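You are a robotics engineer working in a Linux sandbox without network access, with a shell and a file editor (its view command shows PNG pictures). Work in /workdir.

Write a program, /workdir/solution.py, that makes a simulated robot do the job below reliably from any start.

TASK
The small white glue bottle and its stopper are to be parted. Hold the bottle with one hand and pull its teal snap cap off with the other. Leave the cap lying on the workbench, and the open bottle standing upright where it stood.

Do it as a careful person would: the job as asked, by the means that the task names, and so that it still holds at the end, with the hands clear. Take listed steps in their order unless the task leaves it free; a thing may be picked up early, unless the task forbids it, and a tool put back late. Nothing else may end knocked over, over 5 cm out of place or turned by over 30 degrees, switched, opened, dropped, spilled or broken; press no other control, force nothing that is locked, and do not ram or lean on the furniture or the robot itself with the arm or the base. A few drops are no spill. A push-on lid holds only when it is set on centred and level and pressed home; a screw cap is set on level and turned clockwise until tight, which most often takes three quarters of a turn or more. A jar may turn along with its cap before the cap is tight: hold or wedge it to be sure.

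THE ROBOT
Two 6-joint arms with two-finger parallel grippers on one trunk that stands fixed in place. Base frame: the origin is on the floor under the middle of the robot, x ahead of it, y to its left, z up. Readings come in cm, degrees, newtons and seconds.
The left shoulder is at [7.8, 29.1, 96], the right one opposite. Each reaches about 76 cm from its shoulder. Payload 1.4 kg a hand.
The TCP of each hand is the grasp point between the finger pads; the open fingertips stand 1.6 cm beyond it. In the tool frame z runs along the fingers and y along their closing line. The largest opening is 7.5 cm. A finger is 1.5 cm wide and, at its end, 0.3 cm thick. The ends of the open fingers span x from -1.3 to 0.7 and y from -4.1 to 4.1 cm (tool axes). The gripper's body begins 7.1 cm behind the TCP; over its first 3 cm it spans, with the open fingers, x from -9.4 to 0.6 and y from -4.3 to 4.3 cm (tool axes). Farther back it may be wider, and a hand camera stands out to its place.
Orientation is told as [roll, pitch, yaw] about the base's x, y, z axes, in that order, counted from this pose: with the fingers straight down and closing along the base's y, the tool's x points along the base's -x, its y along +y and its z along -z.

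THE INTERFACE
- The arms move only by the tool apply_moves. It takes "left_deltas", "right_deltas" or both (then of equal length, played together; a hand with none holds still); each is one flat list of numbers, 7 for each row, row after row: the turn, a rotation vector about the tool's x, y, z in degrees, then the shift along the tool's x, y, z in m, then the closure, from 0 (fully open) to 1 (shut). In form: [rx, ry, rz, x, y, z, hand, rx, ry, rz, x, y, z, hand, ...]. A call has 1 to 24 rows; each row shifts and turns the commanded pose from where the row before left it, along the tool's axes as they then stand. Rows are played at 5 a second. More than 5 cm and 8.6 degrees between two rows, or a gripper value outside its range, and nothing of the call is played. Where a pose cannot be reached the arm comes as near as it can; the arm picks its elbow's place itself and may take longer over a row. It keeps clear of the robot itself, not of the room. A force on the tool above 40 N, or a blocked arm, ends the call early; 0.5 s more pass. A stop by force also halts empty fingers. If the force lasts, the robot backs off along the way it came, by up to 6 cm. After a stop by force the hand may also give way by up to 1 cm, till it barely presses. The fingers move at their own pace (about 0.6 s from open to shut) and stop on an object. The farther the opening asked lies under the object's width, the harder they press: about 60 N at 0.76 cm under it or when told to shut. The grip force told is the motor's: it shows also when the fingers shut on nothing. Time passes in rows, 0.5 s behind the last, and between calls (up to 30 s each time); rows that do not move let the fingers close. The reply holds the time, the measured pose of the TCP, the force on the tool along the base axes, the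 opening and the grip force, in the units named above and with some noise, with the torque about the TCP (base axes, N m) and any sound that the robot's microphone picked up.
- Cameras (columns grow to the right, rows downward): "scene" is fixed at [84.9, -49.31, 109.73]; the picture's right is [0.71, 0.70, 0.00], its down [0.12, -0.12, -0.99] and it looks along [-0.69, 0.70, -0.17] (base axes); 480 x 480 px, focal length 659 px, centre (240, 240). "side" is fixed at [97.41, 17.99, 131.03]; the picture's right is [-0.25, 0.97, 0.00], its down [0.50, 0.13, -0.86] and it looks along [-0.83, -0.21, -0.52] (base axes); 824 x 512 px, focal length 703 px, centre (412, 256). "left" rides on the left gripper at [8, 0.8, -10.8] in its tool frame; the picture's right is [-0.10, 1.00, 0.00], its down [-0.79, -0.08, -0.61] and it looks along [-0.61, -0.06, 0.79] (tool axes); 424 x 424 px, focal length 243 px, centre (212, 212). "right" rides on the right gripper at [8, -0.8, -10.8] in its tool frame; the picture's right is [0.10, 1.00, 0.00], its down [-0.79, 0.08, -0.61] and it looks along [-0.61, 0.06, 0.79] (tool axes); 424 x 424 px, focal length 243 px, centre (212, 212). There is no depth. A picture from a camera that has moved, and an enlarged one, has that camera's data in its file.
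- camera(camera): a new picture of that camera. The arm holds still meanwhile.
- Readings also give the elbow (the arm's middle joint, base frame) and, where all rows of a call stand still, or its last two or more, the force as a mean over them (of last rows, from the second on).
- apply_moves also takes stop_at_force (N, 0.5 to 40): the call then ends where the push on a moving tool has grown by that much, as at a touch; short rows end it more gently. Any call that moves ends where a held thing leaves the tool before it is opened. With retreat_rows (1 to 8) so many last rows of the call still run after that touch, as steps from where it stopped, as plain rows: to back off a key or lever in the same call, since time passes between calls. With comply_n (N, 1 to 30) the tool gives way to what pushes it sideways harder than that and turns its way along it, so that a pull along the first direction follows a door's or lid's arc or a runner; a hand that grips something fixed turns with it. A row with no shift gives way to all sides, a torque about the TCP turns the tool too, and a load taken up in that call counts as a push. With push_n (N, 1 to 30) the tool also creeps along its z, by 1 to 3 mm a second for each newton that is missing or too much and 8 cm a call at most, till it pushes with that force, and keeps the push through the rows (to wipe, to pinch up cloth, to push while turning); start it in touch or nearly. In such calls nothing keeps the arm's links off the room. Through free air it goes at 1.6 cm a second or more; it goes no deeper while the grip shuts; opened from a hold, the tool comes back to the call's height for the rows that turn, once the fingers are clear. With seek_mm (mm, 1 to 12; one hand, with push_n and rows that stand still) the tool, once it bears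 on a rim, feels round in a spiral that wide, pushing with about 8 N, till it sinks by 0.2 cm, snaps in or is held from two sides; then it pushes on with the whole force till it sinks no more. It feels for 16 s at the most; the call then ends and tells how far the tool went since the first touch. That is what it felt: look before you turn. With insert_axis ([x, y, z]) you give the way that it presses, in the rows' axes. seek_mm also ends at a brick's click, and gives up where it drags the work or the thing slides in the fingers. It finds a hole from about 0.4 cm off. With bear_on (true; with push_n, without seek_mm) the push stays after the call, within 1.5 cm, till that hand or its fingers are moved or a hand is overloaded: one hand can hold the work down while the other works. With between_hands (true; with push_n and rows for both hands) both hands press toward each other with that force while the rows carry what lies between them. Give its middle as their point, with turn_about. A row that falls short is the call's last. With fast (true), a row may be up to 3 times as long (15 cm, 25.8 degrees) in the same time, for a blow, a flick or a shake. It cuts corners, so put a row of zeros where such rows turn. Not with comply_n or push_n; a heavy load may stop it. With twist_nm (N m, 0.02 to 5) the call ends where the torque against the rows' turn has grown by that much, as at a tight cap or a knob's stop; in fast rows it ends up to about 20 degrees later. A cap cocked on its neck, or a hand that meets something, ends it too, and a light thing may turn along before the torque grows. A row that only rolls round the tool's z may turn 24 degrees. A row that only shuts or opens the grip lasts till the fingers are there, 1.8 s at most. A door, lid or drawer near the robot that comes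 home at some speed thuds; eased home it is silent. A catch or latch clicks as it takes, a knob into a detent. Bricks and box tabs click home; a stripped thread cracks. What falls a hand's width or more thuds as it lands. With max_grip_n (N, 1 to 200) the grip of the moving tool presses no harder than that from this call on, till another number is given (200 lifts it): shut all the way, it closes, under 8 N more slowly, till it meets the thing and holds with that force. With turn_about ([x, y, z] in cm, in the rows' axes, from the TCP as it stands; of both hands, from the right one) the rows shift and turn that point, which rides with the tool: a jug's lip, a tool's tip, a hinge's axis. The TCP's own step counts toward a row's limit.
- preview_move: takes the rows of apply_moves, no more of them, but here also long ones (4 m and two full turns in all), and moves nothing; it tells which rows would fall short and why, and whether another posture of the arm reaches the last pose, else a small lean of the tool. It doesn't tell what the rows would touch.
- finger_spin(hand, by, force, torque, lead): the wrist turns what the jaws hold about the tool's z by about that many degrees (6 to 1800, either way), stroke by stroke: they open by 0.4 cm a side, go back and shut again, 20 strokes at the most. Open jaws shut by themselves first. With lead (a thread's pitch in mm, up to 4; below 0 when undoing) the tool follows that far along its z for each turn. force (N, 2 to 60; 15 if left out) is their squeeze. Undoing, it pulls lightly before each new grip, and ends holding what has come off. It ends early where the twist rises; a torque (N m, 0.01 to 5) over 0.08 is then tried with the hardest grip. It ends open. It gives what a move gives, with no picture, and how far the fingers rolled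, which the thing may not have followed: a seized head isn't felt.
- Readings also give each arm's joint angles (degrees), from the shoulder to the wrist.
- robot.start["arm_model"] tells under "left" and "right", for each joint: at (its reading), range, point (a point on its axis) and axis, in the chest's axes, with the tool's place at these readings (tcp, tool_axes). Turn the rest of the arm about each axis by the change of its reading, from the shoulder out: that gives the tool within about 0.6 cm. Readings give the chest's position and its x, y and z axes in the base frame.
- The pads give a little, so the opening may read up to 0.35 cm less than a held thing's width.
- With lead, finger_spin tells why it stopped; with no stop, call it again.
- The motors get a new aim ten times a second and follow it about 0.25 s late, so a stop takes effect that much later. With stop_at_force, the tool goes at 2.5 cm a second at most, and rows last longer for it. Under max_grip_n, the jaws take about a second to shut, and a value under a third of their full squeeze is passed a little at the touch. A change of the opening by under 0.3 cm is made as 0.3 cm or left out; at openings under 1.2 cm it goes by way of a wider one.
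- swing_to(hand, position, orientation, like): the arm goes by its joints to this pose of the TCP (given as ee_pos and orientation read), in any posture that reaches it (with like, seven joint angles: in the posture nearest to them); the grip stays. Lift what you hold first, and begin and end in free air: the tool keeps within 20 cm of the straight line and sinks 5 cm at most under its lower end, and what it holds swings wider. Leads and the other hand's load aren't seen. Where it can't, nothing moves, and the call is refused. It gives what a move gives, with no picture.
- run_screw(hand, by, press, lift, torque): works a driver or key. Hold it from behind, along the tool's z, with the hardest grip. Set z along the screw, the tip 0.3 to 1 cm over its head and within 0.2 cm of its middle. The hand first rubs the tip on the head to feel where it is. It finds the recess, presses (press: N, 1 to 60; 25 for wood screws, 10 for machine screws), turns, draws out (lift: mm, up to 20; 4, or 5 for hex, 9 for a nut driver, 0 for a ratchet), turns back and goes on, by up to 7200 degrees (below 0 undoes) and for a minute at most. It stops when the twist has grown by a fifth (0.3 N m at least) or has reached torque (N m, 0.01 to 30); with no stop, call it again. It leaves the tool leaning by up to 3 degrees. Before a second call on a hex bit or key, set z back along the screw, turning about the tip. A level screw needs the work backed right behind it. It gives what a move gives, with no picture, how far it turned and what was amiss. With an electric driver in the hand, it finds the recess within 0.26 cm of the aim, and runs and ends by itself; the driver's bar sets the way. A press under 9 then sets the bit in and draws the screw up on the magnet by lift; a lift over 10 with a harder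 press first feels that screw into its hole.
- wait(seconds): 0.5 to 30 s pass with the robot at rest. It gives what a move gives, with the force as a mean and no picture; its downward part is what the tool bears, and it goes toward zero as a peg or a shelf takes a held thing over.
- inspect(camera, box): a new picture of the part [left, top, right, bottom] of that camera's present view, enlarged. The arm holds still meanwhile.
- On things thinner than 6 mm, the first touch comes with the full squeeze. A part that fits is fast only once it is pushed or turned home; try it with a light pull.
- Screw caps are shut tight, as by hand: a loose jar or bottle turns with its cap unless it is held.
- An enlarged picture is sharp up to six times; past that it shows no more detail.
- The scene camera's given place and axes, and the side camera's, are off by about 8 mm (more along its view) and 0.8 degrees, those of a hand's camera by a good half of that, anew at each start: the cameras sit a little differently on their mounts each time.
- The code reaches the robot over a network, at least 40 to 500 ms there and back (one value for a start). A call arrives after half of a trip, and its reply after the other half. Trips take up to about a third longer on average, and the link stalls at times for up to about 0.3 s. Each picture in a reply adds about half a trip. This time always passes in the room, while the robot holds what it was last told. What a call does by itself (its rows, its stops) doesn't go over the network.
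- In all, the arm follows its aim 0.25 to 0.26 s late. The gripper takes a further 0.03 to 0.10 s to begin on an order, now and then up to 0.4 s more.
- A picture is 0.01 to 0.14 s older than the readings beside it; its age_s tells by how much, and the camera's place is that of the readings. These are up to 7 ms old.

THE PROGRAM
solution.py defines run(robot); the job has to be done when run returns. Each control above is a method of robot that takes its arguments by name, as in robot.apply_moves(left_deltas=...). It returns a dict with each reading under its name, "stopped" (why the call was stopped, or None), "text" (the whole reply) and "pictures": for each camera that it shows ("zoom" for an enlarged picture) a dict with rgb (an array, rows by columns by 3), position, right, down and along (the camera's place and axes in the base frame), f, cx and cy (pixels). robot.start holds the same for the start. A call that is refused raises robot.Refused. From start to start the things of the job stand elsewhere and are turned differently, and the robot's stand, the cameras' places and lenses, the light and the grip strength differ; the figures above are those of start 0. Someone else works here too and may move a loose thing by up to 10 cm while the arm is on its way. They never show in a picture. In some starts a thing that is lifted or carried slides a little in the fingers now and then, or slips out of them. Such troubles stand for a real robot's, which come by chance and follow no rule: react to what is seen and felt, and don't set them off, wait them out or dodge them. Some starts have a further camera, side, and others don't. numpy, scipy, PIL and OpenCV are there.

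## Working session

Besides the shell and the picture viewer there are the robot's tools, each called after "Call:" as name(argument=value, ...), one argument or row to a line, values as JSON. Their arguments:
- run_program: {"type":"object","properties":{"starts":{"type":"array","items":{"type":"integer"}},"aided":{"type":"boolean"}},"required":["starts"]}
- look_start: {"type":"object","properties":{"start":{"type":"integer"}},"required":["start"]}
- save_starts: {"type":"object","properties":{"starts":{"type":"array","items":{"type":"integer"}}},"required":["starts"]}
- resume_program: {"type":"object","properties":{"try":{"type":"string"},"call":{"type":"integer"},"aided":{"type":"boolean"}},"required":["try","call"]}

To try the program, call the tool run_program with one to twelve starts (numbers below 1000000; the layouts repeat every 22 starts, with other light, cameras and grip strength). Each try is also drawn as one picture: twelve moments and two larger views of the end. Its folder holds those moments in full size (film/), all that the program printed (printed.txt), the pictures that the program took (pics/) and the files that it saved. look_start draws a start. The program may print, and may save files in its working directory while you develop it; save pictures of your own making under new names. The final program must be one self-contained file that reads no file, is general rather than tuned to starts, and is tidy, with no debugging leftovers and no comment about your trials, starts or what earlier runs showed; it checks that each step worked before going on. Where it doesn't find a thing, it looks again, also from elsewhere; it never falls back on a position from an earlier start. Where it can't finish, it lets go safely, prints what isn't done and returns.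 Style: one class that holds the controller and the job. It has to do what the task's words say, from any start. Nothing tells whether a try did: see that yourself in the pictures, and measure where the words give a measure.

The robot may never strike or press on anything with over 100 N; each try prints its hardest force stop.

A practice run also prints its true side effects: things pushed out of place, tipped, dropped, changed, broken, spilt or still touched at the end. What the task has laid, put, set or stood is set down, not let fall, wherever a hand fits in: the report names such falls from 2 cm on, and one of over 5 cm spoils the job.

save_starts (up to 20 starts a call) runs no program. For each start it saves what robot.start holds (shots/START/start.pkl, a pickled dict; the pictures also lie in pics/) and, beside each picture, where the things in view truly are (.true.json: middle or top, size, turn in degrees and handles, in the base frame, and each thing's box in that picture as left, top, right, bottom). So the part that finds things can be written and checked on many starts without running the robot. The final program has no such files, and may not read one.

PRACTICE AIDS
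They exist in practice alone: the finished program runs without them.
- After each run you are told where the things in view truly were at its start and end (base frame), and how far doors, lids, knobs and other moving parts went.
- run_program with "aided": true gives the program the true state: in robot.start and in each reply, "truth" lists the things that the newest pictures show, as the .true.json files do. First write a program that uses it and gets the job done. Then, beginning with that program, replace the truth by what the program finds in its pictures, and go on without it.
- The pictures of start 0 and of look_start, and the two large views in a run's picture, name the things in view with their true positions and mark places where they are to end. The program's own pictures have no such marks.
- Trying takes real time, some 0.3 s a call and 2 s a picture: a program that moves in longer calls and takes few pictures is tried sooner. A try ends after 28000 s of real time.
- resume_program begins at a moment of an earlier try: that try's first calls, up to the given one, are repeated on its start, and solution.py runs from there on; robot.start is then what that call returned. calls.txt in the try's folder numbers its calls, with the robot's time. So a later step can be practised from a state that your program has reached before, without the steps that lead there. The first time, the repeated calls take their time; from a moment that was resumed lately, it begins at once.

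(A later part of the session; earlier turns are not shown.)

```bash
cd /workdir && cat dev.py tail.py && ls runs | tail -30 && cat runs/014_start12/log.txt | cut -c1-220 | head -150
```

```text
import pickle
np.set_printoptions(precision=2,suppress=True,linewidth=220)
class Dev(Uncapper):
    def __init__(self,robot):
        self.logf=open('log.txt','w');self.n=0;self.data=[]
        super().__init__(robot)
    def log(self,*a): print(*a,file=self.logf,flush=True)
    def rep(self,h,tag):
        p,R=self.tool(h);cp,cR=self.aim[h];l=self.state
        self.log(tag,h[0],'t%.0f'%l['clock'],p,'lag',p-cp,np.round(np.degrees(rotvec(R@cR.T)),1),'F',l[h+'_ft_force'],'gap',l[h+'_finger_gap'],l[h+'_finger_force'],'q5',l[h+'_joint angles'][4],l['stopped'] or '',*[f'{k}:{v}' for k,v in l.items() if 'sound' in k or 'hear' in k])
    def move(self,goals,*a,**k):
        try: super().move(goals,*a,**k)
        finally:
            for h in goals:self.rep(h,'mv')
    def place(self,hand,position,axes,*a,**k):
        super().place(hand,position,axes,*a,**k);self.log('  placed',self.tool(hand)[0]-position)
    def picture(self,camera,box=None):
        pic=super().picture(camera,box);self.n+=1;pic['n']=self.n;return pic
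    def find_bottle(self,camera,pic,near,within):
        f=super().find_bottle(camera,pic,near,within)
        im=pic['rgb'][...,::-1].copy()
        if f is not None:
            P,N,t=self.outline(pic,f[1],f[2])
            for u,tt in zip(project(pic,P),t): cv2.circle(im,tuple(map(int,np.round(u*8))),6,(0,0,255) if tt else (255,0,0),-1,cv2.LINE_AA,3)
        cv2.imwrite('fit_%02d_%s.jpg'%(pic.get('n',0),camera),im[::-1,::-1] if camera in SIDE else im)
        self.data.append(dict(camera=camera,pic={k:v for k,v in pic.items() if k not in('teal','soft','grey')},near=near,within=within,held=dict(self.held),holder=self.holder,depth=self.depth,square=self.square,up=self.up[camera],capped=self.capped,fit=f))
        self.log('FIT',pic.get('n'),camera,None if f is None else ('%.2f'%f[0],f[1],'d',f[1]+5*f[2]-near-5*self.up[camera],np.round(np.degrees(f[2][:2]),1),'teal %.2f %.2f %.2f'%(self.tealness(pic,f[1],f[2],(7.1,7.6,8.1,8.6),.5),self.tealness(pic,f[1],f[2],(3.47,3.9),1.4),self.tealness(pic,f[1],f[2],(4.3,4.6,4.9),1.38))))
        return f
    def calibrate(self,hand):
        r=super().calibrate(hand);self.log('CAL',hand,r,self.mount[hand]);return r
    def find_edge(self,hand):
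        r=super().find_edge(hand);self.log('EDGE',r);return r
    def spring(self,hand):
        f=super().spring(hand)
        def g(F):
            if hand==self.puller and F>0:self.lastF=F
            return f(F)
        return g
    def save(self):
        pickle.dump({k:getattr(self,k) for k in self.__dict__ if k not in('robot','logf','data','views')},open('state.pkl','wb'))

def _wrap(name):
    def f(self,*a,**k):
        self.log('==',name,*[x for x in a if isinstance(x,(str,int,float))])
        if name=='pull':self.save()
        r=getattr(Uncapper,name)(self,*a,**k)
        if name in('way_to_edge','free_spot','find_cap'):self.log('  ->',r)
        return r
    setattr(Dev,name,f)
for _n in 'locate get_ready way_to_edge free_spot grasp release carry pull lay_cap put_back touch_down let_go check stand_bottle find_cap tip_cap check_bottle check_cap measure'.split():
    if hasattr(Uncapper,_n):_wrap(_n)

def run(robot):
    import traceback
    d=Dev(robot)
    try: d.run();print('F',getattr(d,'lastF',None))
    except Exception as e:
        d.log(traceback.format_exc());print('FAIL',repr(e)[:150])
006_start6
006_start7
006_start8
006_start9
007_start0
008_start0
009_start0
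010_start0
011_start0
012_start0
012_start17
012_start2
013_start1
013_start17
013_start2
013_start3
013_start4
013_start7
014_start10
014_start11
014_start12
014_start13
014_start14
014_start15
014_start17
014_start5
014_start6
014_start7
014_start8
014_start9
== locate
FIT 1 scene ('0.53', array([63.51, -8.21, 78.01]), 'd', array([ 1.51, -8.21,  0.01]), array([0.1, 0. ]), 'teal 0.21 0.05 -0.01')
FIT 2 scene ('0.91', array([63.29, -7.81, 77.8 ]), 'd', array([-0.24,  0.37, -0.22]), array([-0.3, -0.3]), 'teal 0.49 0.40 -0.01')
== get_ready
mv l t3 [ 43.14  14.02 100.35] lag [-0.15 -0.17  0.55] [-0.6 -0.3  0.2] F [-2.0, 0.4, 0.7] gap 7.51 0.1 q5 63.3 
  placed [-0.15 -0.17  0.55]
CAL left True [ 0.08 -0.15 -0.39]
mv r t6 [ 43.12 -29.75 100.07] lag [-0.15  0.05  0.27] [-0.1 -0.1  0.1] F [1.9, 0.8, 2.3] gap 7.51 0.0 q5 58.8 
  placed [-0.17  0.06  0.27]
CAL right True [-0.31 -0.    0.41]
== measure
mv r t10 [ 53.33 -11.93  87.57] lag [ 0.15 -0.1   0.54] [ 0.5 -0.2 -0.6] F [-0.6, 0.0, 1.7] gap 7.51 0.1 q5 -13.7 
  placed [ 0.3  -0.15  0.27]
FIT 5 right ('0.91', array([61.78, -8.3 , 81.05]), 'd', array([-1.56, -0.56,  3.25]), array([-0.6, -0.7]), 'teal 0.43 0.35 -0.00')
EDGE (np.float64(9.699999999999768), np.float64(-0.0))
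== way_to_edge
  -> [-6.2  0.   0. ]
== grasp right bottle 21.17382914836485 4.3 12
mv r t12 [ 51.12 -12.49  89.38] lag [-0.15 -0.19 -0.97] [-0.2  0.9 -0.5] F [0.7, -0.4, -2.7] gap 7.51 0.1 q5 0.8 
  placed [-0.3  -0.09 -1.51]
FIT 7 right ('0.93', array([62.38, -7.92, 81.14]), 'd', array([0.58, 0.3 , 0.09]), array([-0.9, -1.6]), 'teal 0.45 0.37 -0.00')
mv r t14 [ 51.13 -12.48  89.4 ] lag [-0.14 -0.18 -0.95] [-0.2  0.9 -0.5] F [-0.1, 0.1, -1.9] gap 7.51 0.1 q5 0.8 
mv r t16 [ 56.86 -10.15  88.25] lag [ 0.02 -0.08  0.31] [-0.  -0.3 -0.2] F [-3.7, -1.6, 0.3] gap 7.51 0.0 q5 -1.0 
mv r t17 [ 56.76 -10.19  87.13] lag [ 0.08 -0.01  0.44] [-0.3 -0.6 -0.1] F [-0.9, -0.9, 0.5] gap 7.51 0.0 q5 -1.4 
  placed [0.06 0.06 0.14]
FIT 8 right ('0.83', array([62.22, -8.23, 80.53]), 'd', array([-0.22, -0.33, -0.62]), array([-1.4, -1.9]), 'teal 0.44 0.37 -0.00')
mv r t19 [59.17 -9.39 85.44] lag [-0.04  0.07  0.47] [-0.3 -0.8 -0.1] F [-4.9, -1.9, 1.0] gap 7.51 0.1 q5 -2.1 
  placed [-0.13  0.09  0.02]
FIT 9 right ('0.95', array([62.18, -8.55, 80.31]), 'd', array([-0.08, -0.29, -0.21]), array([-1.9, -1.6]), 'teal 0.38 0.35 -0.15')
mv r t21 [61.55 -8.61 85.01] lag [-0.06  0.32  0.59] [ 0.3 -0.8  0.1] F [-6.7, -2.3, 1.4] gap 7.51 0.0 q5 0.6 
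mv r t22 [61.6  -8.75 85.  ] lag [-0.02  0.43  0.7 ] [ 0.6 -0.8  0.4] F [-4.8, -0.6, 0.7] gap 7.51 0.1 q5 0.6 
  placed [0.04 0.11 0.11]
FIT 10 right ('0.94', array([62.3 , -8.74, 80.08]), 'd', array([ 0.07, -0.2 , -0.24]), array([-2.5, -1.7]), 'teal 0.41 0.37 -0.02')
mv r t24 [61.72 -9.02 84.46] lag [0.06 0.46 0.81] [ 0.7 -0.4  0.3] F [0.5, 0.6, 1.0] gap 7.51 0.0 q5 -0.4 
  placed [0.07 0.03 0.11]
mv r t28 [61.78 -9.14 84.3 ] lag [0.12 0.34 0.65] [ 0.6 -0.7  0.3] F [-5.2, -1.2, 0.6] gap 2.72 14.9 q5 -1.1 
== carry
mv r t29 [61.64 -9.18 84.42] lag [-0.02  0.3  -0.23] [ 0.3 -0.1  0.2] F [-2.6, -0.8, -1.1] gap 2.72 15.3 q5 0.1 
mv r t31 [61.61 -9.25 84.51] lag [-0.19  0.19 -1.22] [-0.   0.7  0.2] F [1.5, 0.6, -2.3] gap 2.72 14.8 q5 0.8 
mv r t32 [61.49 -9.23 85.16] lag [-0.48  0.1  -1.56] [-0.4  1.9  0.3] F [0.6, 0.1, -2.1] gap 2.72 14.5 q5 2.2 
mv r t33 [61.85 -9.18 85.55] lag [-0.41  0.06 -1.51] [-0.7  1.9  0.1] F [2.9, 1.2, -2.4] gap 2.72 14.8 q5 1.3 
  placed [ 0.07 -0.04  0.05]
mv r t36 [55.92 -9.37 86.09] lag [-0.07 -0.17 -0.92] [-0.5  1.5  0. ] F [4.0, 1.2, -1.1] gap 2.72 8.6 q5 -7.0 
mv r t37 [55.56 -9.14 85.69] lag [-0.09 -0.17 -0.73] [-0.4  1.2  0.1] F [3.6, 0.9, -1.5] gap 2.72 8.7 q5 -7.9 
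  placed [-0.02  0.    0.19]
mv r t38 [55.84 -8.95 85.78] lag [0.17 0.02 0.55] [ 0.3 -0.4  0.3] F [0.6, 0.5, 1.9] gap 2.72 8.5 q5 -10.1 
mv r t40 [55.62 -9.07 84.79] lag [0.21 0.09 0.84] [ 0.5 -1.1  0.1] F [-3.9, -2.4, 1.3] gap 2.72 8.9 q5 -10.2 
mv r t41 [55.71 -9.08 84.76] lag [0.34 0.15 1.1 ] [ 0.8 -1.6 -0. ] F [-4.9, -1.8, 2.6] gap 2.72 8.9 q5 -9.9 
  placed [0.13 0.06 0.26]
== stand_bottle
mv r t43 [55.76 -9.1  84.71] lag [0.87 0.33 1.81] [ 1.3 -2.8 -0.1] F [-1.3, -0.1, 4.1] gap 2.72 8.9 q5 -9.4 
mv r t45 [55.76 -9.05 84.67] lag [1.37 0.59 2.5 ] [ 1.8 -4.1 -0.1] F [-1.9, -1.6, 4.2] gap 2.72 9.2 q5 -9.2 
mv r t46 [55.79 -9.07 84.78] lag [0.67 0.26 1.49] [ 1.  -2.1 -0. ] F [-1.0, -0.7, 3.5] gap 2.72 8.7 q5 -9.2 
== release right
mv r t47 [55.5  -9.19 84.01] lag [0.38 0.14 0.72] [ 0.5 -1.  -0. ] F [-1.4, -0.4, 1.3] gap 7.51 0.0 q5 -8.7 
mv r t49 [ 52.82 -10.22  86.65] lag [ 0.21  0.06 -0.41] [-0.1  0.2 -0.1] F [4.3, 1.2, -1.3] gap 7.51 0.1 q5 -7.0 
  placed [-0.17 -0.08 -1.13]
mv r t51 [ 49.91 -11.39  96.25] lag [-0.07 -0.11 -0.94] [ 0.   1.  -0.1] F [0.3, -0.6, -1.8] gap 7.51 0.1 q5 10.3 
  placed [-0.28 -0.18 -0.53]
== measure
mv r t53 [ 45.84 -12.98  89.64] lag [-0.04  0.23 -0.29] [-0.   0.6 -0.1] F [3.6, 2.1, -1.2] gap 7.51 0.1 q5 -19.9 
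  placed [0.02 0.34 0.64]
FIT 11 right ('0.87', array([56.43, -8.62, 81.39]), 'd', array([0.2 , 0.04, 1.31]), array([-1.6, -1.8]), 'teal 0.43 0.37 -0.01')
EDGE (np.float64(3.5999999999996817), np.float64(-0.0))
== way_to_edge
  -> [0. 0. 0.]
mv r t57 [ 37.26 -29.72 100.  ] lag [-0.09  0.24 -0.09] [ 0.4 -0.   0.2] F [-3.7, 1.1, -2.2] gap 7.51 0.0 q5 57.1 
  placed [-0.04  0.02  0.2 ]
== free_spot right
  -> [ 56.84 -25.61  80.87]
== grasp left bottle -40.0 2.2 20
mv l t60 [49.26 -0.6  87.98] lag [0.25 0.06 0.5 ] [-0.4 -0.2  0.6] F [0.3, -0.2, 2.3] gap 7.51 0.1 q5 -42.1 
  placed [0.39 0.07 0.18]
FIT 14 left ('0.74', array([ 58.07, -11.93,  75.29]), 'd', array([ 0.9 , -4.03, -2.51]), array([1.5, 1.8]), 'teal 0.32 0.31 -0.10')
FIT 15 left ('0.66', array([ 59.14, -12.95,  75.52]), 'd', array([ 1.97, -5.12, -2.29]), array([1.4, 1.1]), 'teal 0.24 0.02 -0.09')
FIT 16 left ('0.73', array([ 58.08, -11.9 ,  75.29]), 'd', array([-0.96,  1.2 , -0.23]), array([1.2, 1.7]), 'teal 0.34 0.34 -0.11')
mv l t63 [49.22 -0.63 87.97] lag [0.21 0.03 0.49] [-0.3 -0.2  0.5] F [-0.2, 0.2, 1.7] gap 7.51 0.0 q5 -42.1 
mv l t65 [53.46 -7.7  81.  ] lag [0.05 0.19 0.22] [0.5 0.  0.2] F [-0.8, 2.4, 2.3] gap 7.51 0.1 q5 -76.7 
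mv l t66 [53.58 -7.94 81.26] lag [0.02 0.12 0.2 ] [ 0.4  0.1 -0.2] F [-2.3, 1.8, 2.4] gap 7.51 0.2 q5 -77.2 
  placed [-0.03 -0.07 -0.02]
FIT 17 left ('0.74', array([ 58.99, -11.29,  77.21]), 'd', array([0.85, 0.66, 1.91]), array([0.6, 2.2]), 'teal 0.29 0.25 -0.08')
mv l t68 [56.6  -9.49 82.7 ] lag [-0.11 -0.2   0.75] [-0.2 -0.5 -0. ] F [-4.1, 1.7, 2.5] gap 7.51 0.0 q5 -71.5 
mv l t69 [56.86 -9.03 81.99] lag [ 0.01 -0.06  0.59] [-0.4 -0.7  0.3] F [-2.4, 2.5, 2.6] gap 7.51 0.0 q5 -71.4 
mv l t70 [56.72 -9.1  81.69] lag [-0.01  0.    0.12] [-0.2 -0.3  0.3] F [-1.1, 1.2, 0.3] gap 7.51 0.0 q5 -70.7 
mv l t72 [56.59 -9.24 81.62] lag [-0.16 -0.07 -0.41] [ 0.1  0.2 -0.1] F [-0.6, 1.2, 0.9] gap 7.51 0.1 q5 -70.6 
  placed [-0.15 -0.07 -0.53]
FIT 18 left ('0.72', array([ 58.93, -10.67,  77.55]), 'd', array([-0.08,  0.57,  0.34]), array([0.2, 1.6]), 'teal 0.29 0.29 -0.05')
mv l t74 [ 58.65 -10.42  83.75] lag [-0.07 -0.27  1.21] [-1.1 -0.7 -0.1] F [-3.4, 2.0, 3.6] gap 7.51 0.1 q5 -66.8 
mv l t75 [ 58.54 -10.13  81.43] lag [-0.1  -0.18  0.5 ] [-0.3 -0.3 -0.1] F [-3.7, 1.6, 2.7] gap 7.51 0.0 q5 -65.8 
mv l t76 [ 58.54 -10.13  81.49] lag [-0.13 -0.1  -0.15] [ 0.1  0.2 -0.2] F [-1.3, -0.1, 0.3] gap 7.51 0.0 q5 -65.9 
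mv l t77 [ 58.54 -10.14  81.53] lag [-0.15 -0.02 -0.75] [ 0.6  0.7 -0.3] F [0.2, -0.4, -0.3] gap 7.51 0.0 q5 -66.0 
  placed [-0.03  0.08 -0.61]
FIT 19 left ('0.86', array([ 58.58, -10.29,  77.7 ]), 'd', array([-0.2 ,  0.33,  0.15]), array([1.9, 1.1]), 'teal 0.29 0.28 -0.06')
mv l t79 [58.44 -9.96 82.31] lag [-0.07 -0.1  -0.74] [ 0.5 -0.1 -0. ] F [4.3, -4.1, -2.9] gap 7.51 0.0 q5 -65.2 
  placed [ 0.09 -0.08  0.01]
FIT 20 left ('0.88', array([ 58.53, -10.27,  77.54]), 'd', array([-0.07,  0.02, -0.16]), array([1.7, 1.2]), 'teal 0.30 0.28 -0.05')
mv l t81 [58.3  -9.9  80.79] lag [ 0.02 -0.09  0.31] [ 0.3 -0.4  0.2] F [-3.2, 1.8, 2.9] gap 7.51 0.1 q5 -66.7 
mv l t82 [58.06 -9.87 79.59] lag [-0.13 -0.05  0.16] [ 0.3 -0.1 -0. ] F [-3.8, 1.0, 3.3] gap 7.51 0.1 q5 -67.3 
mv l t83 [58.3  -9.94 79.94] lag [-0.05 -0.08  0.36] [-0.1 -0.2  0.1] F [-3.7, 2.0, 3.3] gap 7.51 0.0 q5 -67.3 
mv l t84 [58.3  -9.92 79.91] lag [ 0.04 -0.1   0.53] [-0.4 -0.3  0.1] F [-1.0, 1.4, 1.8] gap 7.51 0.2 q5 -67.2 
  placed [ 0.09 -0.01  0.17]
mv l t89 [58.29 -9.93 79.9 ] lag [ 0.03 -0.11  0.52] [-0.4 -0.3  0.1] F [-1.7, 1.0, 2.4] gap 2.63 16.3 q5 -67.2 
== grasp right cap 65.0 8.2 20
mv r t93 [ 51.21 -18.96  90.91] lag [-0.28  0.15  0.01] [-0.   0.7 -0.3] F [-4.6, 1.0, 1.6] gap 7.51 0.1 q5 -10.0 
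  placed [-0.3  -0.06 -0.03]
FIT 21 right ('0.80', array([56.4 , -9.72, 80.41]), 'd', array([-0.28, -1.01, -0.99]), array([-4.4, -0.7]), 'teal 0.47 -0.07 -0.06')
mv r t96 [ 51.3  -18.96  91.03] lag [-0.19  0.15  0.13] [-0.1  0.1 -0.1] F [-1.4, 0.7, 0.2] gap 3.49 0.0 q5 -10.4 
mv r t98 [ 53.18 -15.51  88.49] lag [-0.25 -0.1   0.3 ] [0.3 0.2 0.1] F [-2.9, 0.1, 1.6] gap 3.49 0.0 q5 -28.0 
mv r t99 [ 53.22 -15.26  88.25] lag [-0.27 -0.1   0.23] [0.3 0.1 0.4] F [-3.9, -0.3, 1.4] gap 3.49 0.2 q5 -27.8 
  placed [-0.02  0.   -0.07]
FIT 22 right ('0.93', array([55.99, -9.55, 80.33]), 'd', array([-0.49,  0.19, -0.08]), array([-5.3, -0.5]), 'teal 0.46 -0.06 -0.05')
mv r t101 [ 54.14 -12.55  88.32] lag [-0.1  -0.31  0.19] [0.2 0.3 0. ] F [-1.4, -1.3, 0.6] gap 3.49 0.0 q5 -31.0 
mv r t102 [ 54.18 -12.46  88.31] lag [ 0.12 -0.44  0.15] [ 0.   0.4 -0.5] F [-0.3, -1.8, 0.6] gap 3.49 0.0 q5 -31.1 
mv r t103 [ 54.22 -12.44  88.41] lag [ 0.38 -0.54  0.2 ] [-0.   0.  -0.8] F [1.2, -2.7, 1.8] gap 3.49 0.1 q5 -31.6 
mv r t104 [ 54.21 -12.42  88.43] lag [ 0.62 -0.63  0.27] [-0.  -0.6 -1.2] F [3.0, -1.4, 0.4] gap 3.49 0.2 q5 -32.3 
  placed [ 0.25 -0.09  0.07]
FIT 23 right ('0.89', array([56.42, -8.62, 80.46]), 'd', array([0.38, 0.88, 0.12]), array([-6., -1.]), 'teal 0.41 -0.06 -0.06')
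mv r t106 [ 55.57 -10.41  88.54] lag [ 0.83 -1.82  0.23] [-0.9 -0.8 -2.9] F [-5.1, -6.1, 3.3] gap 3.47 0.0 q5 -33.0 
mv r t108 [55.81 -9.97 88.54] lag [ 1.28 -2.57  0.18] [-1.4 -0.9 -4.5] F [-4.1, -7.8, 2.3] gap 3.47 0.0 q5 -33.3 
mv r t109 [55.86 -9.79 88.55] lag [ 1.79 -3.14  0.15] [-1.8 -1.1 -6. ] F [-3.9, -8.4, 3.7] gap 3.47 0.0 q5 -33.6 
mv r t110 [55.89 -9.61 88.62] lag [ 2.32 -3.53  0.18] [-2.4 -1.8 -7.2] F [-2.0, -8.9, 2.5] gap 3.46 0.0 q5 -33.4 
  placed [ 0.53 -0.39  0.04]
FIT 24 right ('0.89', array([57.97, -5.67, 80.64]), 'd', array([1.61, 2.97, 0.19]), array([-5.3, -0.8]), 'teal 0.38 -0.06 -0.07')
== let_go
== release right
mv r t112 [55.9  -9.59 88.62] lag [ 2.33 -3.51  0.18] [-2.4 -1.8 -7.2] F [-2.0, -9.2, 1.2] gap 3.46 0.0 q5 -33.4 
mv r t113 [53.26 -9.4  91.04] lag [-1.3   2.9  -0.58] [1.9 1.3 6.3] F [3.1, -0.4, -1.4] gap 3.49 0.1 q5 -27.8 
  placed [-1.3   2.9  -0.58]
mv r t115 [ 52.6  -14.42 100.08] lag [-0.63  0.57 -0.54] [1.  1.8 1.4] F [1.6, 1.1, -2.4] gap 3.49 0.1 q5 9.3 
  placed [-0.63  0.57 -0.54]
mv r t119 [ 37.84 -30.07 100.33] lag [-0.09  0.24 -0.01] [0.8 0.8 1.8] F [0.1, 1.5, -2.1] gap 7.51 0.0 q5 59.5 
  placed [ 0.54 -0.33  0.53]
== release left
mv l t121 [58.43 -9.77 79.91] lag [0.17 0.05 0.53] [-0.5 -0.5  0.3] F [-2.9, 1.5, 2.3] gap 7.51 0.2 q5 -67.5 
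mv l t122 [55.96 -7.85 81.74] lag [-0.01  0.03 -0.65] [0.3 0.5 0.3] F [2.8, -2.2, -2.7] gap 7.51 0.1 q5 -70.5 
  placed [-0.19 -0.02 -1.18]
mv l t124 [53.75 -5.85 91.52] lag [-0.1   0.09 -1.05] [0.3 0.5 0. ] F [-0.5, 0.4, -2.6] gap 7.51 0.1 q5 -26.1 
  placed [-0.09  0.06 -0.4 ]
mv l t128 [ 37.41  14.19 100.26] lag [ 0.01  0.02 -0.59] [ 0.4  0.5 -0.7] F [0.1, -0.2, -1.8] gap 7.51 0.2 q5 61.5 
  placed [ 0.11 -0.07  0.46]
== locate
FIT 25 scene ('0.83', array([58.26, -8.45, 78.13]), 'd', array([-3.75, -8.48,  0.13]), array([-0.1, -0.3]), 'teal 0.26 0.05 -0.01')
FIT 26 scene ('0.89', array([57.95, -8.06, 77.87]), 'd', array([-0.35,  0.36, -0.26]), array([-0.5, -0.4]), 'teal 0.49 0.36 -0.01')
== get_ready
mv l t130 [ 37.62  14.1  100.35] lag [-0.33  0.18 -0.11] [ 0.2  0.1 -0.4] F [-3.9, 1.0, -2.0] gap 7.51 0.1 q5 61.4 
  placed [-0.33  0.16  0.48]
mv r t131 [ 37.95 -30.19  99.96] lag [-0.07  0.08  0.13] [0.5 1.  1.2] F [4.1, 0.2, 0.8] gap 7.51 0.0 q5 58.1 
  placed [-0.   -0.13  0.09]
== measure
mv r t134 [ 47.48 -12.21  88.06] lag [-0.41  0.21  0.81] [1.  0.6 0.3] F [-0.4, -1.6, 1.6] gap 7.51 0.0 q5 -18.1 
```

```bash
cd /workdir && sed -n 288,512p core.py
```

```text
        if self.holder in self.held:
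            keep &= np.abs(z[:, 0] - 3.2) > 1.9
        return points[keep], unit(normals[keep]), teal[keep, 0] > 0

    @staticmethod
    def edge_offsets(pic, points, normals, teal, reach, teal_only):
        """How far (cm) the picture's edge lies outside each outline point, and how clear it is."""
        uv = project(pic, points)
        outward = project(pic, points + 0.01 * normals) - uv
        scale = np.linalg.norm(outward, axis=1) / 0.01
        width = max(reach * np.median(scale), 2.0)
        steps = np.arange(-np.ceil(width) - 1.5, np.ceil(width) + 1.51, 0.5)
        lines = uv[:, None] + unit(outward)[:, None] * steps[:, None]
        colour, tealness = sample(pic["soft"], lines), sample(pic["teal"], lines)
        contrast = np.linalg.norm(colour[:, 4:] - colour[:, :-4], axis=-1)
        drop = np.maximum(tealness[:, :-4] - tealness[:, 4:], 0)
        edge = 12 * drop if teal_only else np.where(teal[:, None], contrast / 2 + 6 * drop, contrast)
        steps = steps[3:-3]
        peak = (edge[:, 1:-1] >= edge[:, 2:]) & (edge[:, 1:-1] > edge[:, :-2])
        best = np.argmax(peak * np.sqrt(edge[:, 1:-1]) * np.exp(-0.5 * (steps / width) ** 2), 1)
        each = np.arange(len(points))
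        a, b, c = (edge[each, best + i] for i in range(3))
        found = peak[each, best]
        fine = found * 0.25 * (a - c) / np.minimum(a - 2 * b + c, -1e-6)
        return (steps[best] + fine) / scale, found * np.minimum(b, 1) ** 2, np.median(scale)

    def fit_bottle(self, pic, foot, up, lean):
        """Draw the bottle's outline onto the picture's edges; gives (score, foot, axis)."""
        axis, middle = up, 5.5 if self.capped else 3.5
        for stage, reach in enumerate((0.7, 0.5, 0.3, 0.2, 0.2, 0.14, 0.1, 0.08, 0.08)):
            points, normals, teal = self.outline(pic, foot, axis)
            teal_only = stage < 4
            if teal.sum() < 15:
                return 0.0, foot, axis
            if teal_only:
                points, normals, teal = points[teal], normals[teal], teal[teal]
            offsets, clarity, scale = self.edge_offsets(pic, points, normals, teal, reach, teal_only)
            pivot = foot + middle * axis
            first = unit(np.cross(axis, pivot - pic["position"]))
            tilts = np.array([first, np.cross(axis, first)])
            jacobian = np.c_[normals, np.cross(points - pivot, normals) @ tilts.T]
            prior = np.diag([0.02] * 3 + [lean ** -2] * 2)
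            upright = np.r_[0, 0, 0, tilts @ np.cross(axis, up)]
            change, spread = np.zeros(5), max(reach / 3, 0.67 / scale, 0.025)
            for _ in range(5):
                weights = clarity / (1 + ((offsets - jacobian @ change) / spread) ** 2) ** 2 / (2.5 * spread) ** 2
                weighted = jacobian.T * weights
                change = np.linalg.solve(weighted @ jacobian + prior, weighted @ offsets + prior @ upright)
            axis = turn(change[3:] @ tilts) @ axis
            foot = pivot + change[:3] - middle * axis
        good = (np.abs(offsets - jacobian @ change) < max(0.06, 1 / scale)) & (clarity > 0.25)
        return (2 * good[teal].mean() + good[~teal].sum() / max((~teal).sum(), 10)) / 3, foot, axis

    @staticmethod
    def tealness(pic, foot, axis, heights, radius):
        """How teal the bottle's near side is at those heights."""
        front = unit(np.cross(axis, np.cross(pic["position"] - foot, axis)))
        angles = np.linspace(-0.9, 0.9, 7)[:, None]
        ring = radius * (np.cos(angles) * front + np.sin(angles) * np.cross(axis, front))
        uv = project(pic, foot + np.array(heights)[:, None, None] * axis + ring)
        return np.percentile(sample(pic["teal"], uv) * in_view(pic, uv, 0), 60)

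    @staticmethod
    def teal_patches(pic):
        for level in (0.13, 0.22, 0.33):
            _, labels, stats, _ = cv2.connectedComponentsWithStats((pic["teal"] > level).astype(np.uint8))
            for i in np.argsort(-stats[1:, cv2.CC_STAT_AREA])[:12] + 1:
                if stats[i, cv2.CC_STAT_AREA] >= 14:
                    yield np.argwhere(labels == i)[:, ::-1]

    @staticmethod
    def extent(pic, pixels, up):
        """A patch's line of sight, the level direction across it, and its angular height and width."""
        rays = ray(pic, pixels)
        sight = unit(rays.mean(0))
        sideways = unit(np.cross(up, sight))
        tall, wide = (np.ptp(np.percentile(rays @ axis, [1, 99])) + 1 / pic["f"]
                      for axis in (np.cross(sight, sideways), sideways))
        return sight, sideways, tall, wide

    def bottle_guesses(self, pic, up):
        """Where the foot would be if a teal patch were the cap, or the label's band."""
        guesses = []
        for pixels in self.teal_patches(pic):
            sight, sideways, tall, wide = self.extent(pic, pixels, up)
            steep = abs(sight @ up)
            flat = np.sqrt(1 - steep ** 2)
            if self.capped and 1.1 < tall / wide < 5:
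                foot = pic["position"] + sight * (2.72 * flat + 0.9 * steep) / tall - 7.95 * up
            elif 1.5 < wide / tall < 7:
                foot = pic["position"] + sight * (2.75 / wide - 1.1 * flat) + 1.1 * np.cross(sideways, up) - 3.68 * up
            else:
                continue
            if all(np.linalg.norm(foot - g) > 0.04 * np.linalg.norm(foot - pic["position"]) for g in guesses):
                guesses.append(foot)
        return guesses

    def find_bottle(self, camera, pic, near, within):
        """The best upright bottle in the picture not farther than `within` from `near`, or None."""
        up, lean = self.up[camera], 0.05 if camera in SIDE else 0.015
        fits = []
        for guess in self.bottle_guesses(pic, up) + [near]:
            if np.linalg.norm(guess - near) > within + 0.3 * np.linalg.norm(near - pic["position"]):
                continue
            score, foot, axis = self.fit_bottle(pic, guess, up, lean)
            marked = (self.tealness(pic, foot, axis, CAP_HEIGHTS, 0.5) if self.capped
                      else self.tealness(pic, foot, axis, (3.47, 3.9), 1.4))
            plain = self.tealness(pic, foot, axis, (4.3, 4.6, 4.9), 1.38)
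            if score > 0.45 and marked > max(0.12, plain + 0.1) and axis @ UP > 0.95 and np.linalg.norm(foot - near) < within:
                fits.append((score, foot, axis))
        return max(fits, key=lambda fit: fit[0], default=None)

    def sight(self, camera, within=14.0):
        """Look for the bottle about where this camera expects it; gives how far off it was, or None."""
        expected = self.foot[camera]
        pic = self.close_up(camera, expected + 4.7 * UP, 8.0)
        fit = self.find_bottle(camera, pic, expected, within)
        if fit is None or np.linalg.norm(fit[1] - expected) > 4:
            fit = self.find_bottle(camera, self.picture(camera), expected, within) or fit
            if fit is None:
                return None
            fit = self.find_bottle(camera, self.close_up(camera, fit[1] + 4.7 * UP, 8.0), fit[1], 6.0)
            if fit is None:
                return None
        middle = expected + 5 * self.up[camera]
        _, self.foot[camera], self.up[camera] = fit
        return np.linalg.norm(self.foot[camera] + 5 * self.up[camera] - middle)

    @staticmethod
    def find_fingertip(pic, point, side):
        """The pixel of a dark fingertip against the bench, or None."""
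        scale = pic["f"] / np.linalg.norm(point - pic["position"])
        half = int(0.9 * scale)
        y, x = np.mgrid[-half:half + 1, -half:half + 1] / scale
        wedge = (y > 0) & (x * side > -0.12 - 0.1 * y) & (x * side < 0.12 + 0.5 * y)
        kernel = np.where(wedge, -1 / wedge.sum(), 1 / (~wedge).sum()).astype(np.float32)
        response = cv2.filter2D(np.log(pic["grey"] + 15), -1, kernel)
        pixels = np.indices(response.shape).transpose(1, 2, 0)[..., ::-1]
        response[np.linalg.norm(pixels - project(pic, point), axis=-1) > 1.3 * scale] = -9
        steps = np.arange(-60, 60) * 0.01 * scale
        grid = pixels.reshape(-1, 2)[response.argmax()] + np.stack(np.meshgrid(steps, steps), -1)
        patch = sample(pic["grey"], grid)
        dark = patch < (np.median(patch[:30]) + patch[95:, 50:70].mean()) / 2
        labels = cv2.connectedComponents(dark.astype(np.uint8))[1]
        if response.max() < 0.5 or not dark[100, 60]:
            return None
        rows, columns = np.nonzero(labels == labels[100, 60])
        end = rows < np.percentile(rows, 0.5) + 25
        if rows.min() < 5 or np.ptp(columns[end]) > 60:
            return None
        return grid[rows[end], columns[end]].mean(0)

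    def calibrate(self, hand):
        """Find where the hand's camera really sits, from its view of the two open fingertips."""
        position, axes = self.tool(hand)
        pic = self.close_up(hand, position + axes @ (FINGERTIP * [1, 0, 1]), 5.9)
        lhs, rhs = [], []
        for side in (-1, 1):
            tip = position + axes @ (FINGERTIP * [1, side, 1])
            pixel = self.find_fingertip(pic, tip, side)
            if pixel is None:
                return False
            across = np.eye(3) - np.outer(ray(pic, pixel), ray(pic, pixel))
            lhs.append(across)
            rhs.append(across @ (tip - pic["position"]))
        offset, misfit = np.linalg.lstsq(np.vstack(lhs), np.concatenate(rhs), rcond=None)[:2]
        if misfit[0] > 0.15 ** 2 or np.linalg.norm(offset) > 2.2:
            return False
        self.mount[hand] = self.mount[hand] + axes.T @ offset
        return True

    def find_edge(self, hand):
        """The bench's front edge: its distance from the bottle and the heading square to it."""
        pic, foot, up = self.picture(hand), self.foot[hand], self.up[hand]
        light = np.log(pic["grey"] + 10)
        depths, along = np.arange(-26, -0.9, 0.1), np.arange(-16, 16.1, 0.5)
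        best = (0.0, None, None)
        for heading in np.arange(-20, 20.1, 0.5):
            inward = levelling(up) @ direction(heading)
            uv = project(pic, foot + depths[:, None, None] * inward + along[:, None] * np.cross(up, inward))
            values, visible = sample(light, uv), in_view(pic, uv)
            visible = visible[8:] & visible[:-8]
            rise = np.clip(values[8:] - values[:-8], -0.1, 1) + np.clip(values[5:-3] - values[3:-5], -0.1, 1)
            scores = (rise * visible).sum(1) / np.maximum(visible.sum(1), 20)
            if scores.max() > best[0]:
                best = scores.max(), -depths[scores.argmax() + 4], heading
        return (best[1], best[2] * (abs(best[2]) > 7)) if best[0] > 0.4 else None

    def free_spot(self, hand):
        """A bare piece of bench near the edge, on that hand's side of the bottle."""
        pic, level = self.picture(hand), levelling(self.up[hand])
        inward, aside = level @ direction(self.square), level @ direction(self.square + 90 * SIDE[hand])
        across, along = np.meshgrid(np.arange(-2, 5, 0.25), np.arange(-4, 4, 0.25))
        patch = across[..., None] * inward + along[..., None] * aside
        spots = [self.foot[hand] + (LAY_DEPTH - self.depth) * inward + away * aside for away in (14, 17, 20, 23)]
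        colours = np.array([sample(pic["soft"], project(pic, spot + patch)).reshape(-1, 3) for spot in spots])
        unevenness = np.percentile(np.linalg.norm(colours - np.median(colours, (0, 1)), axis=-1), 97, axis=1)
        stretch = np.linalg.norm(spots - self.shoulder(hand), axis=1)
        return spots[np.argmin(np.maximum(unevenness, 3.0) + 0.1 * stretch)]

    def find_cap(self, hand):
        """Whether the loose cap is seen lying or standing on the bench; None if it is not seen."""
        pic, foot, up = self.picture(hand), self.foot[hand], self.up[hand]
        for pixels in self.teal_patches(pic):
            sight, _, tall, wide = self.extent(pic, pixels, up)
            distance = ((foot - pic["position"]) @ up + 0.6) / min(sight @ up, -1e-3)
            beside_bottle = abs((foot - pic["position"]) @ unit(np.cross(up, sight))) > 1.5
            if beside_bottle and distance < 60 and 0.7 < min(tall, wide) * distance and 1.3 < max(tall, wide) * distance < 4.5:
                return "standing" if tall > 2.15 * wide else "lying"
        return None

    # ---- the job ----

    def stance(self, hand, heading, pitches, height, back, foot=None):
        """The pose before the bottle with the first pitch that is in reach and keeps the camera off the bench."""
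        level = levelling(self.up[hand])
        offset = height * UP - back * direction(heading)
        position = (self.foot[hand] if foot is None else foot) + level @ offset
        depth = self.depth if foot is None else self.depth + (foot - self.foot[hand]) @ direction(self.square)
        for pitch in pitches:
            axes = attitude(heading, pitch)
            camera = offset + CAMERA_BOX @ axes.T
            clear = (camera[:, 2] > 0.6) | (camera @ direction(self.square) < -depth - 0.6)
            if clear.all() and self.reaches(hand, position, level @ axes):
                return position, level @ axes
```

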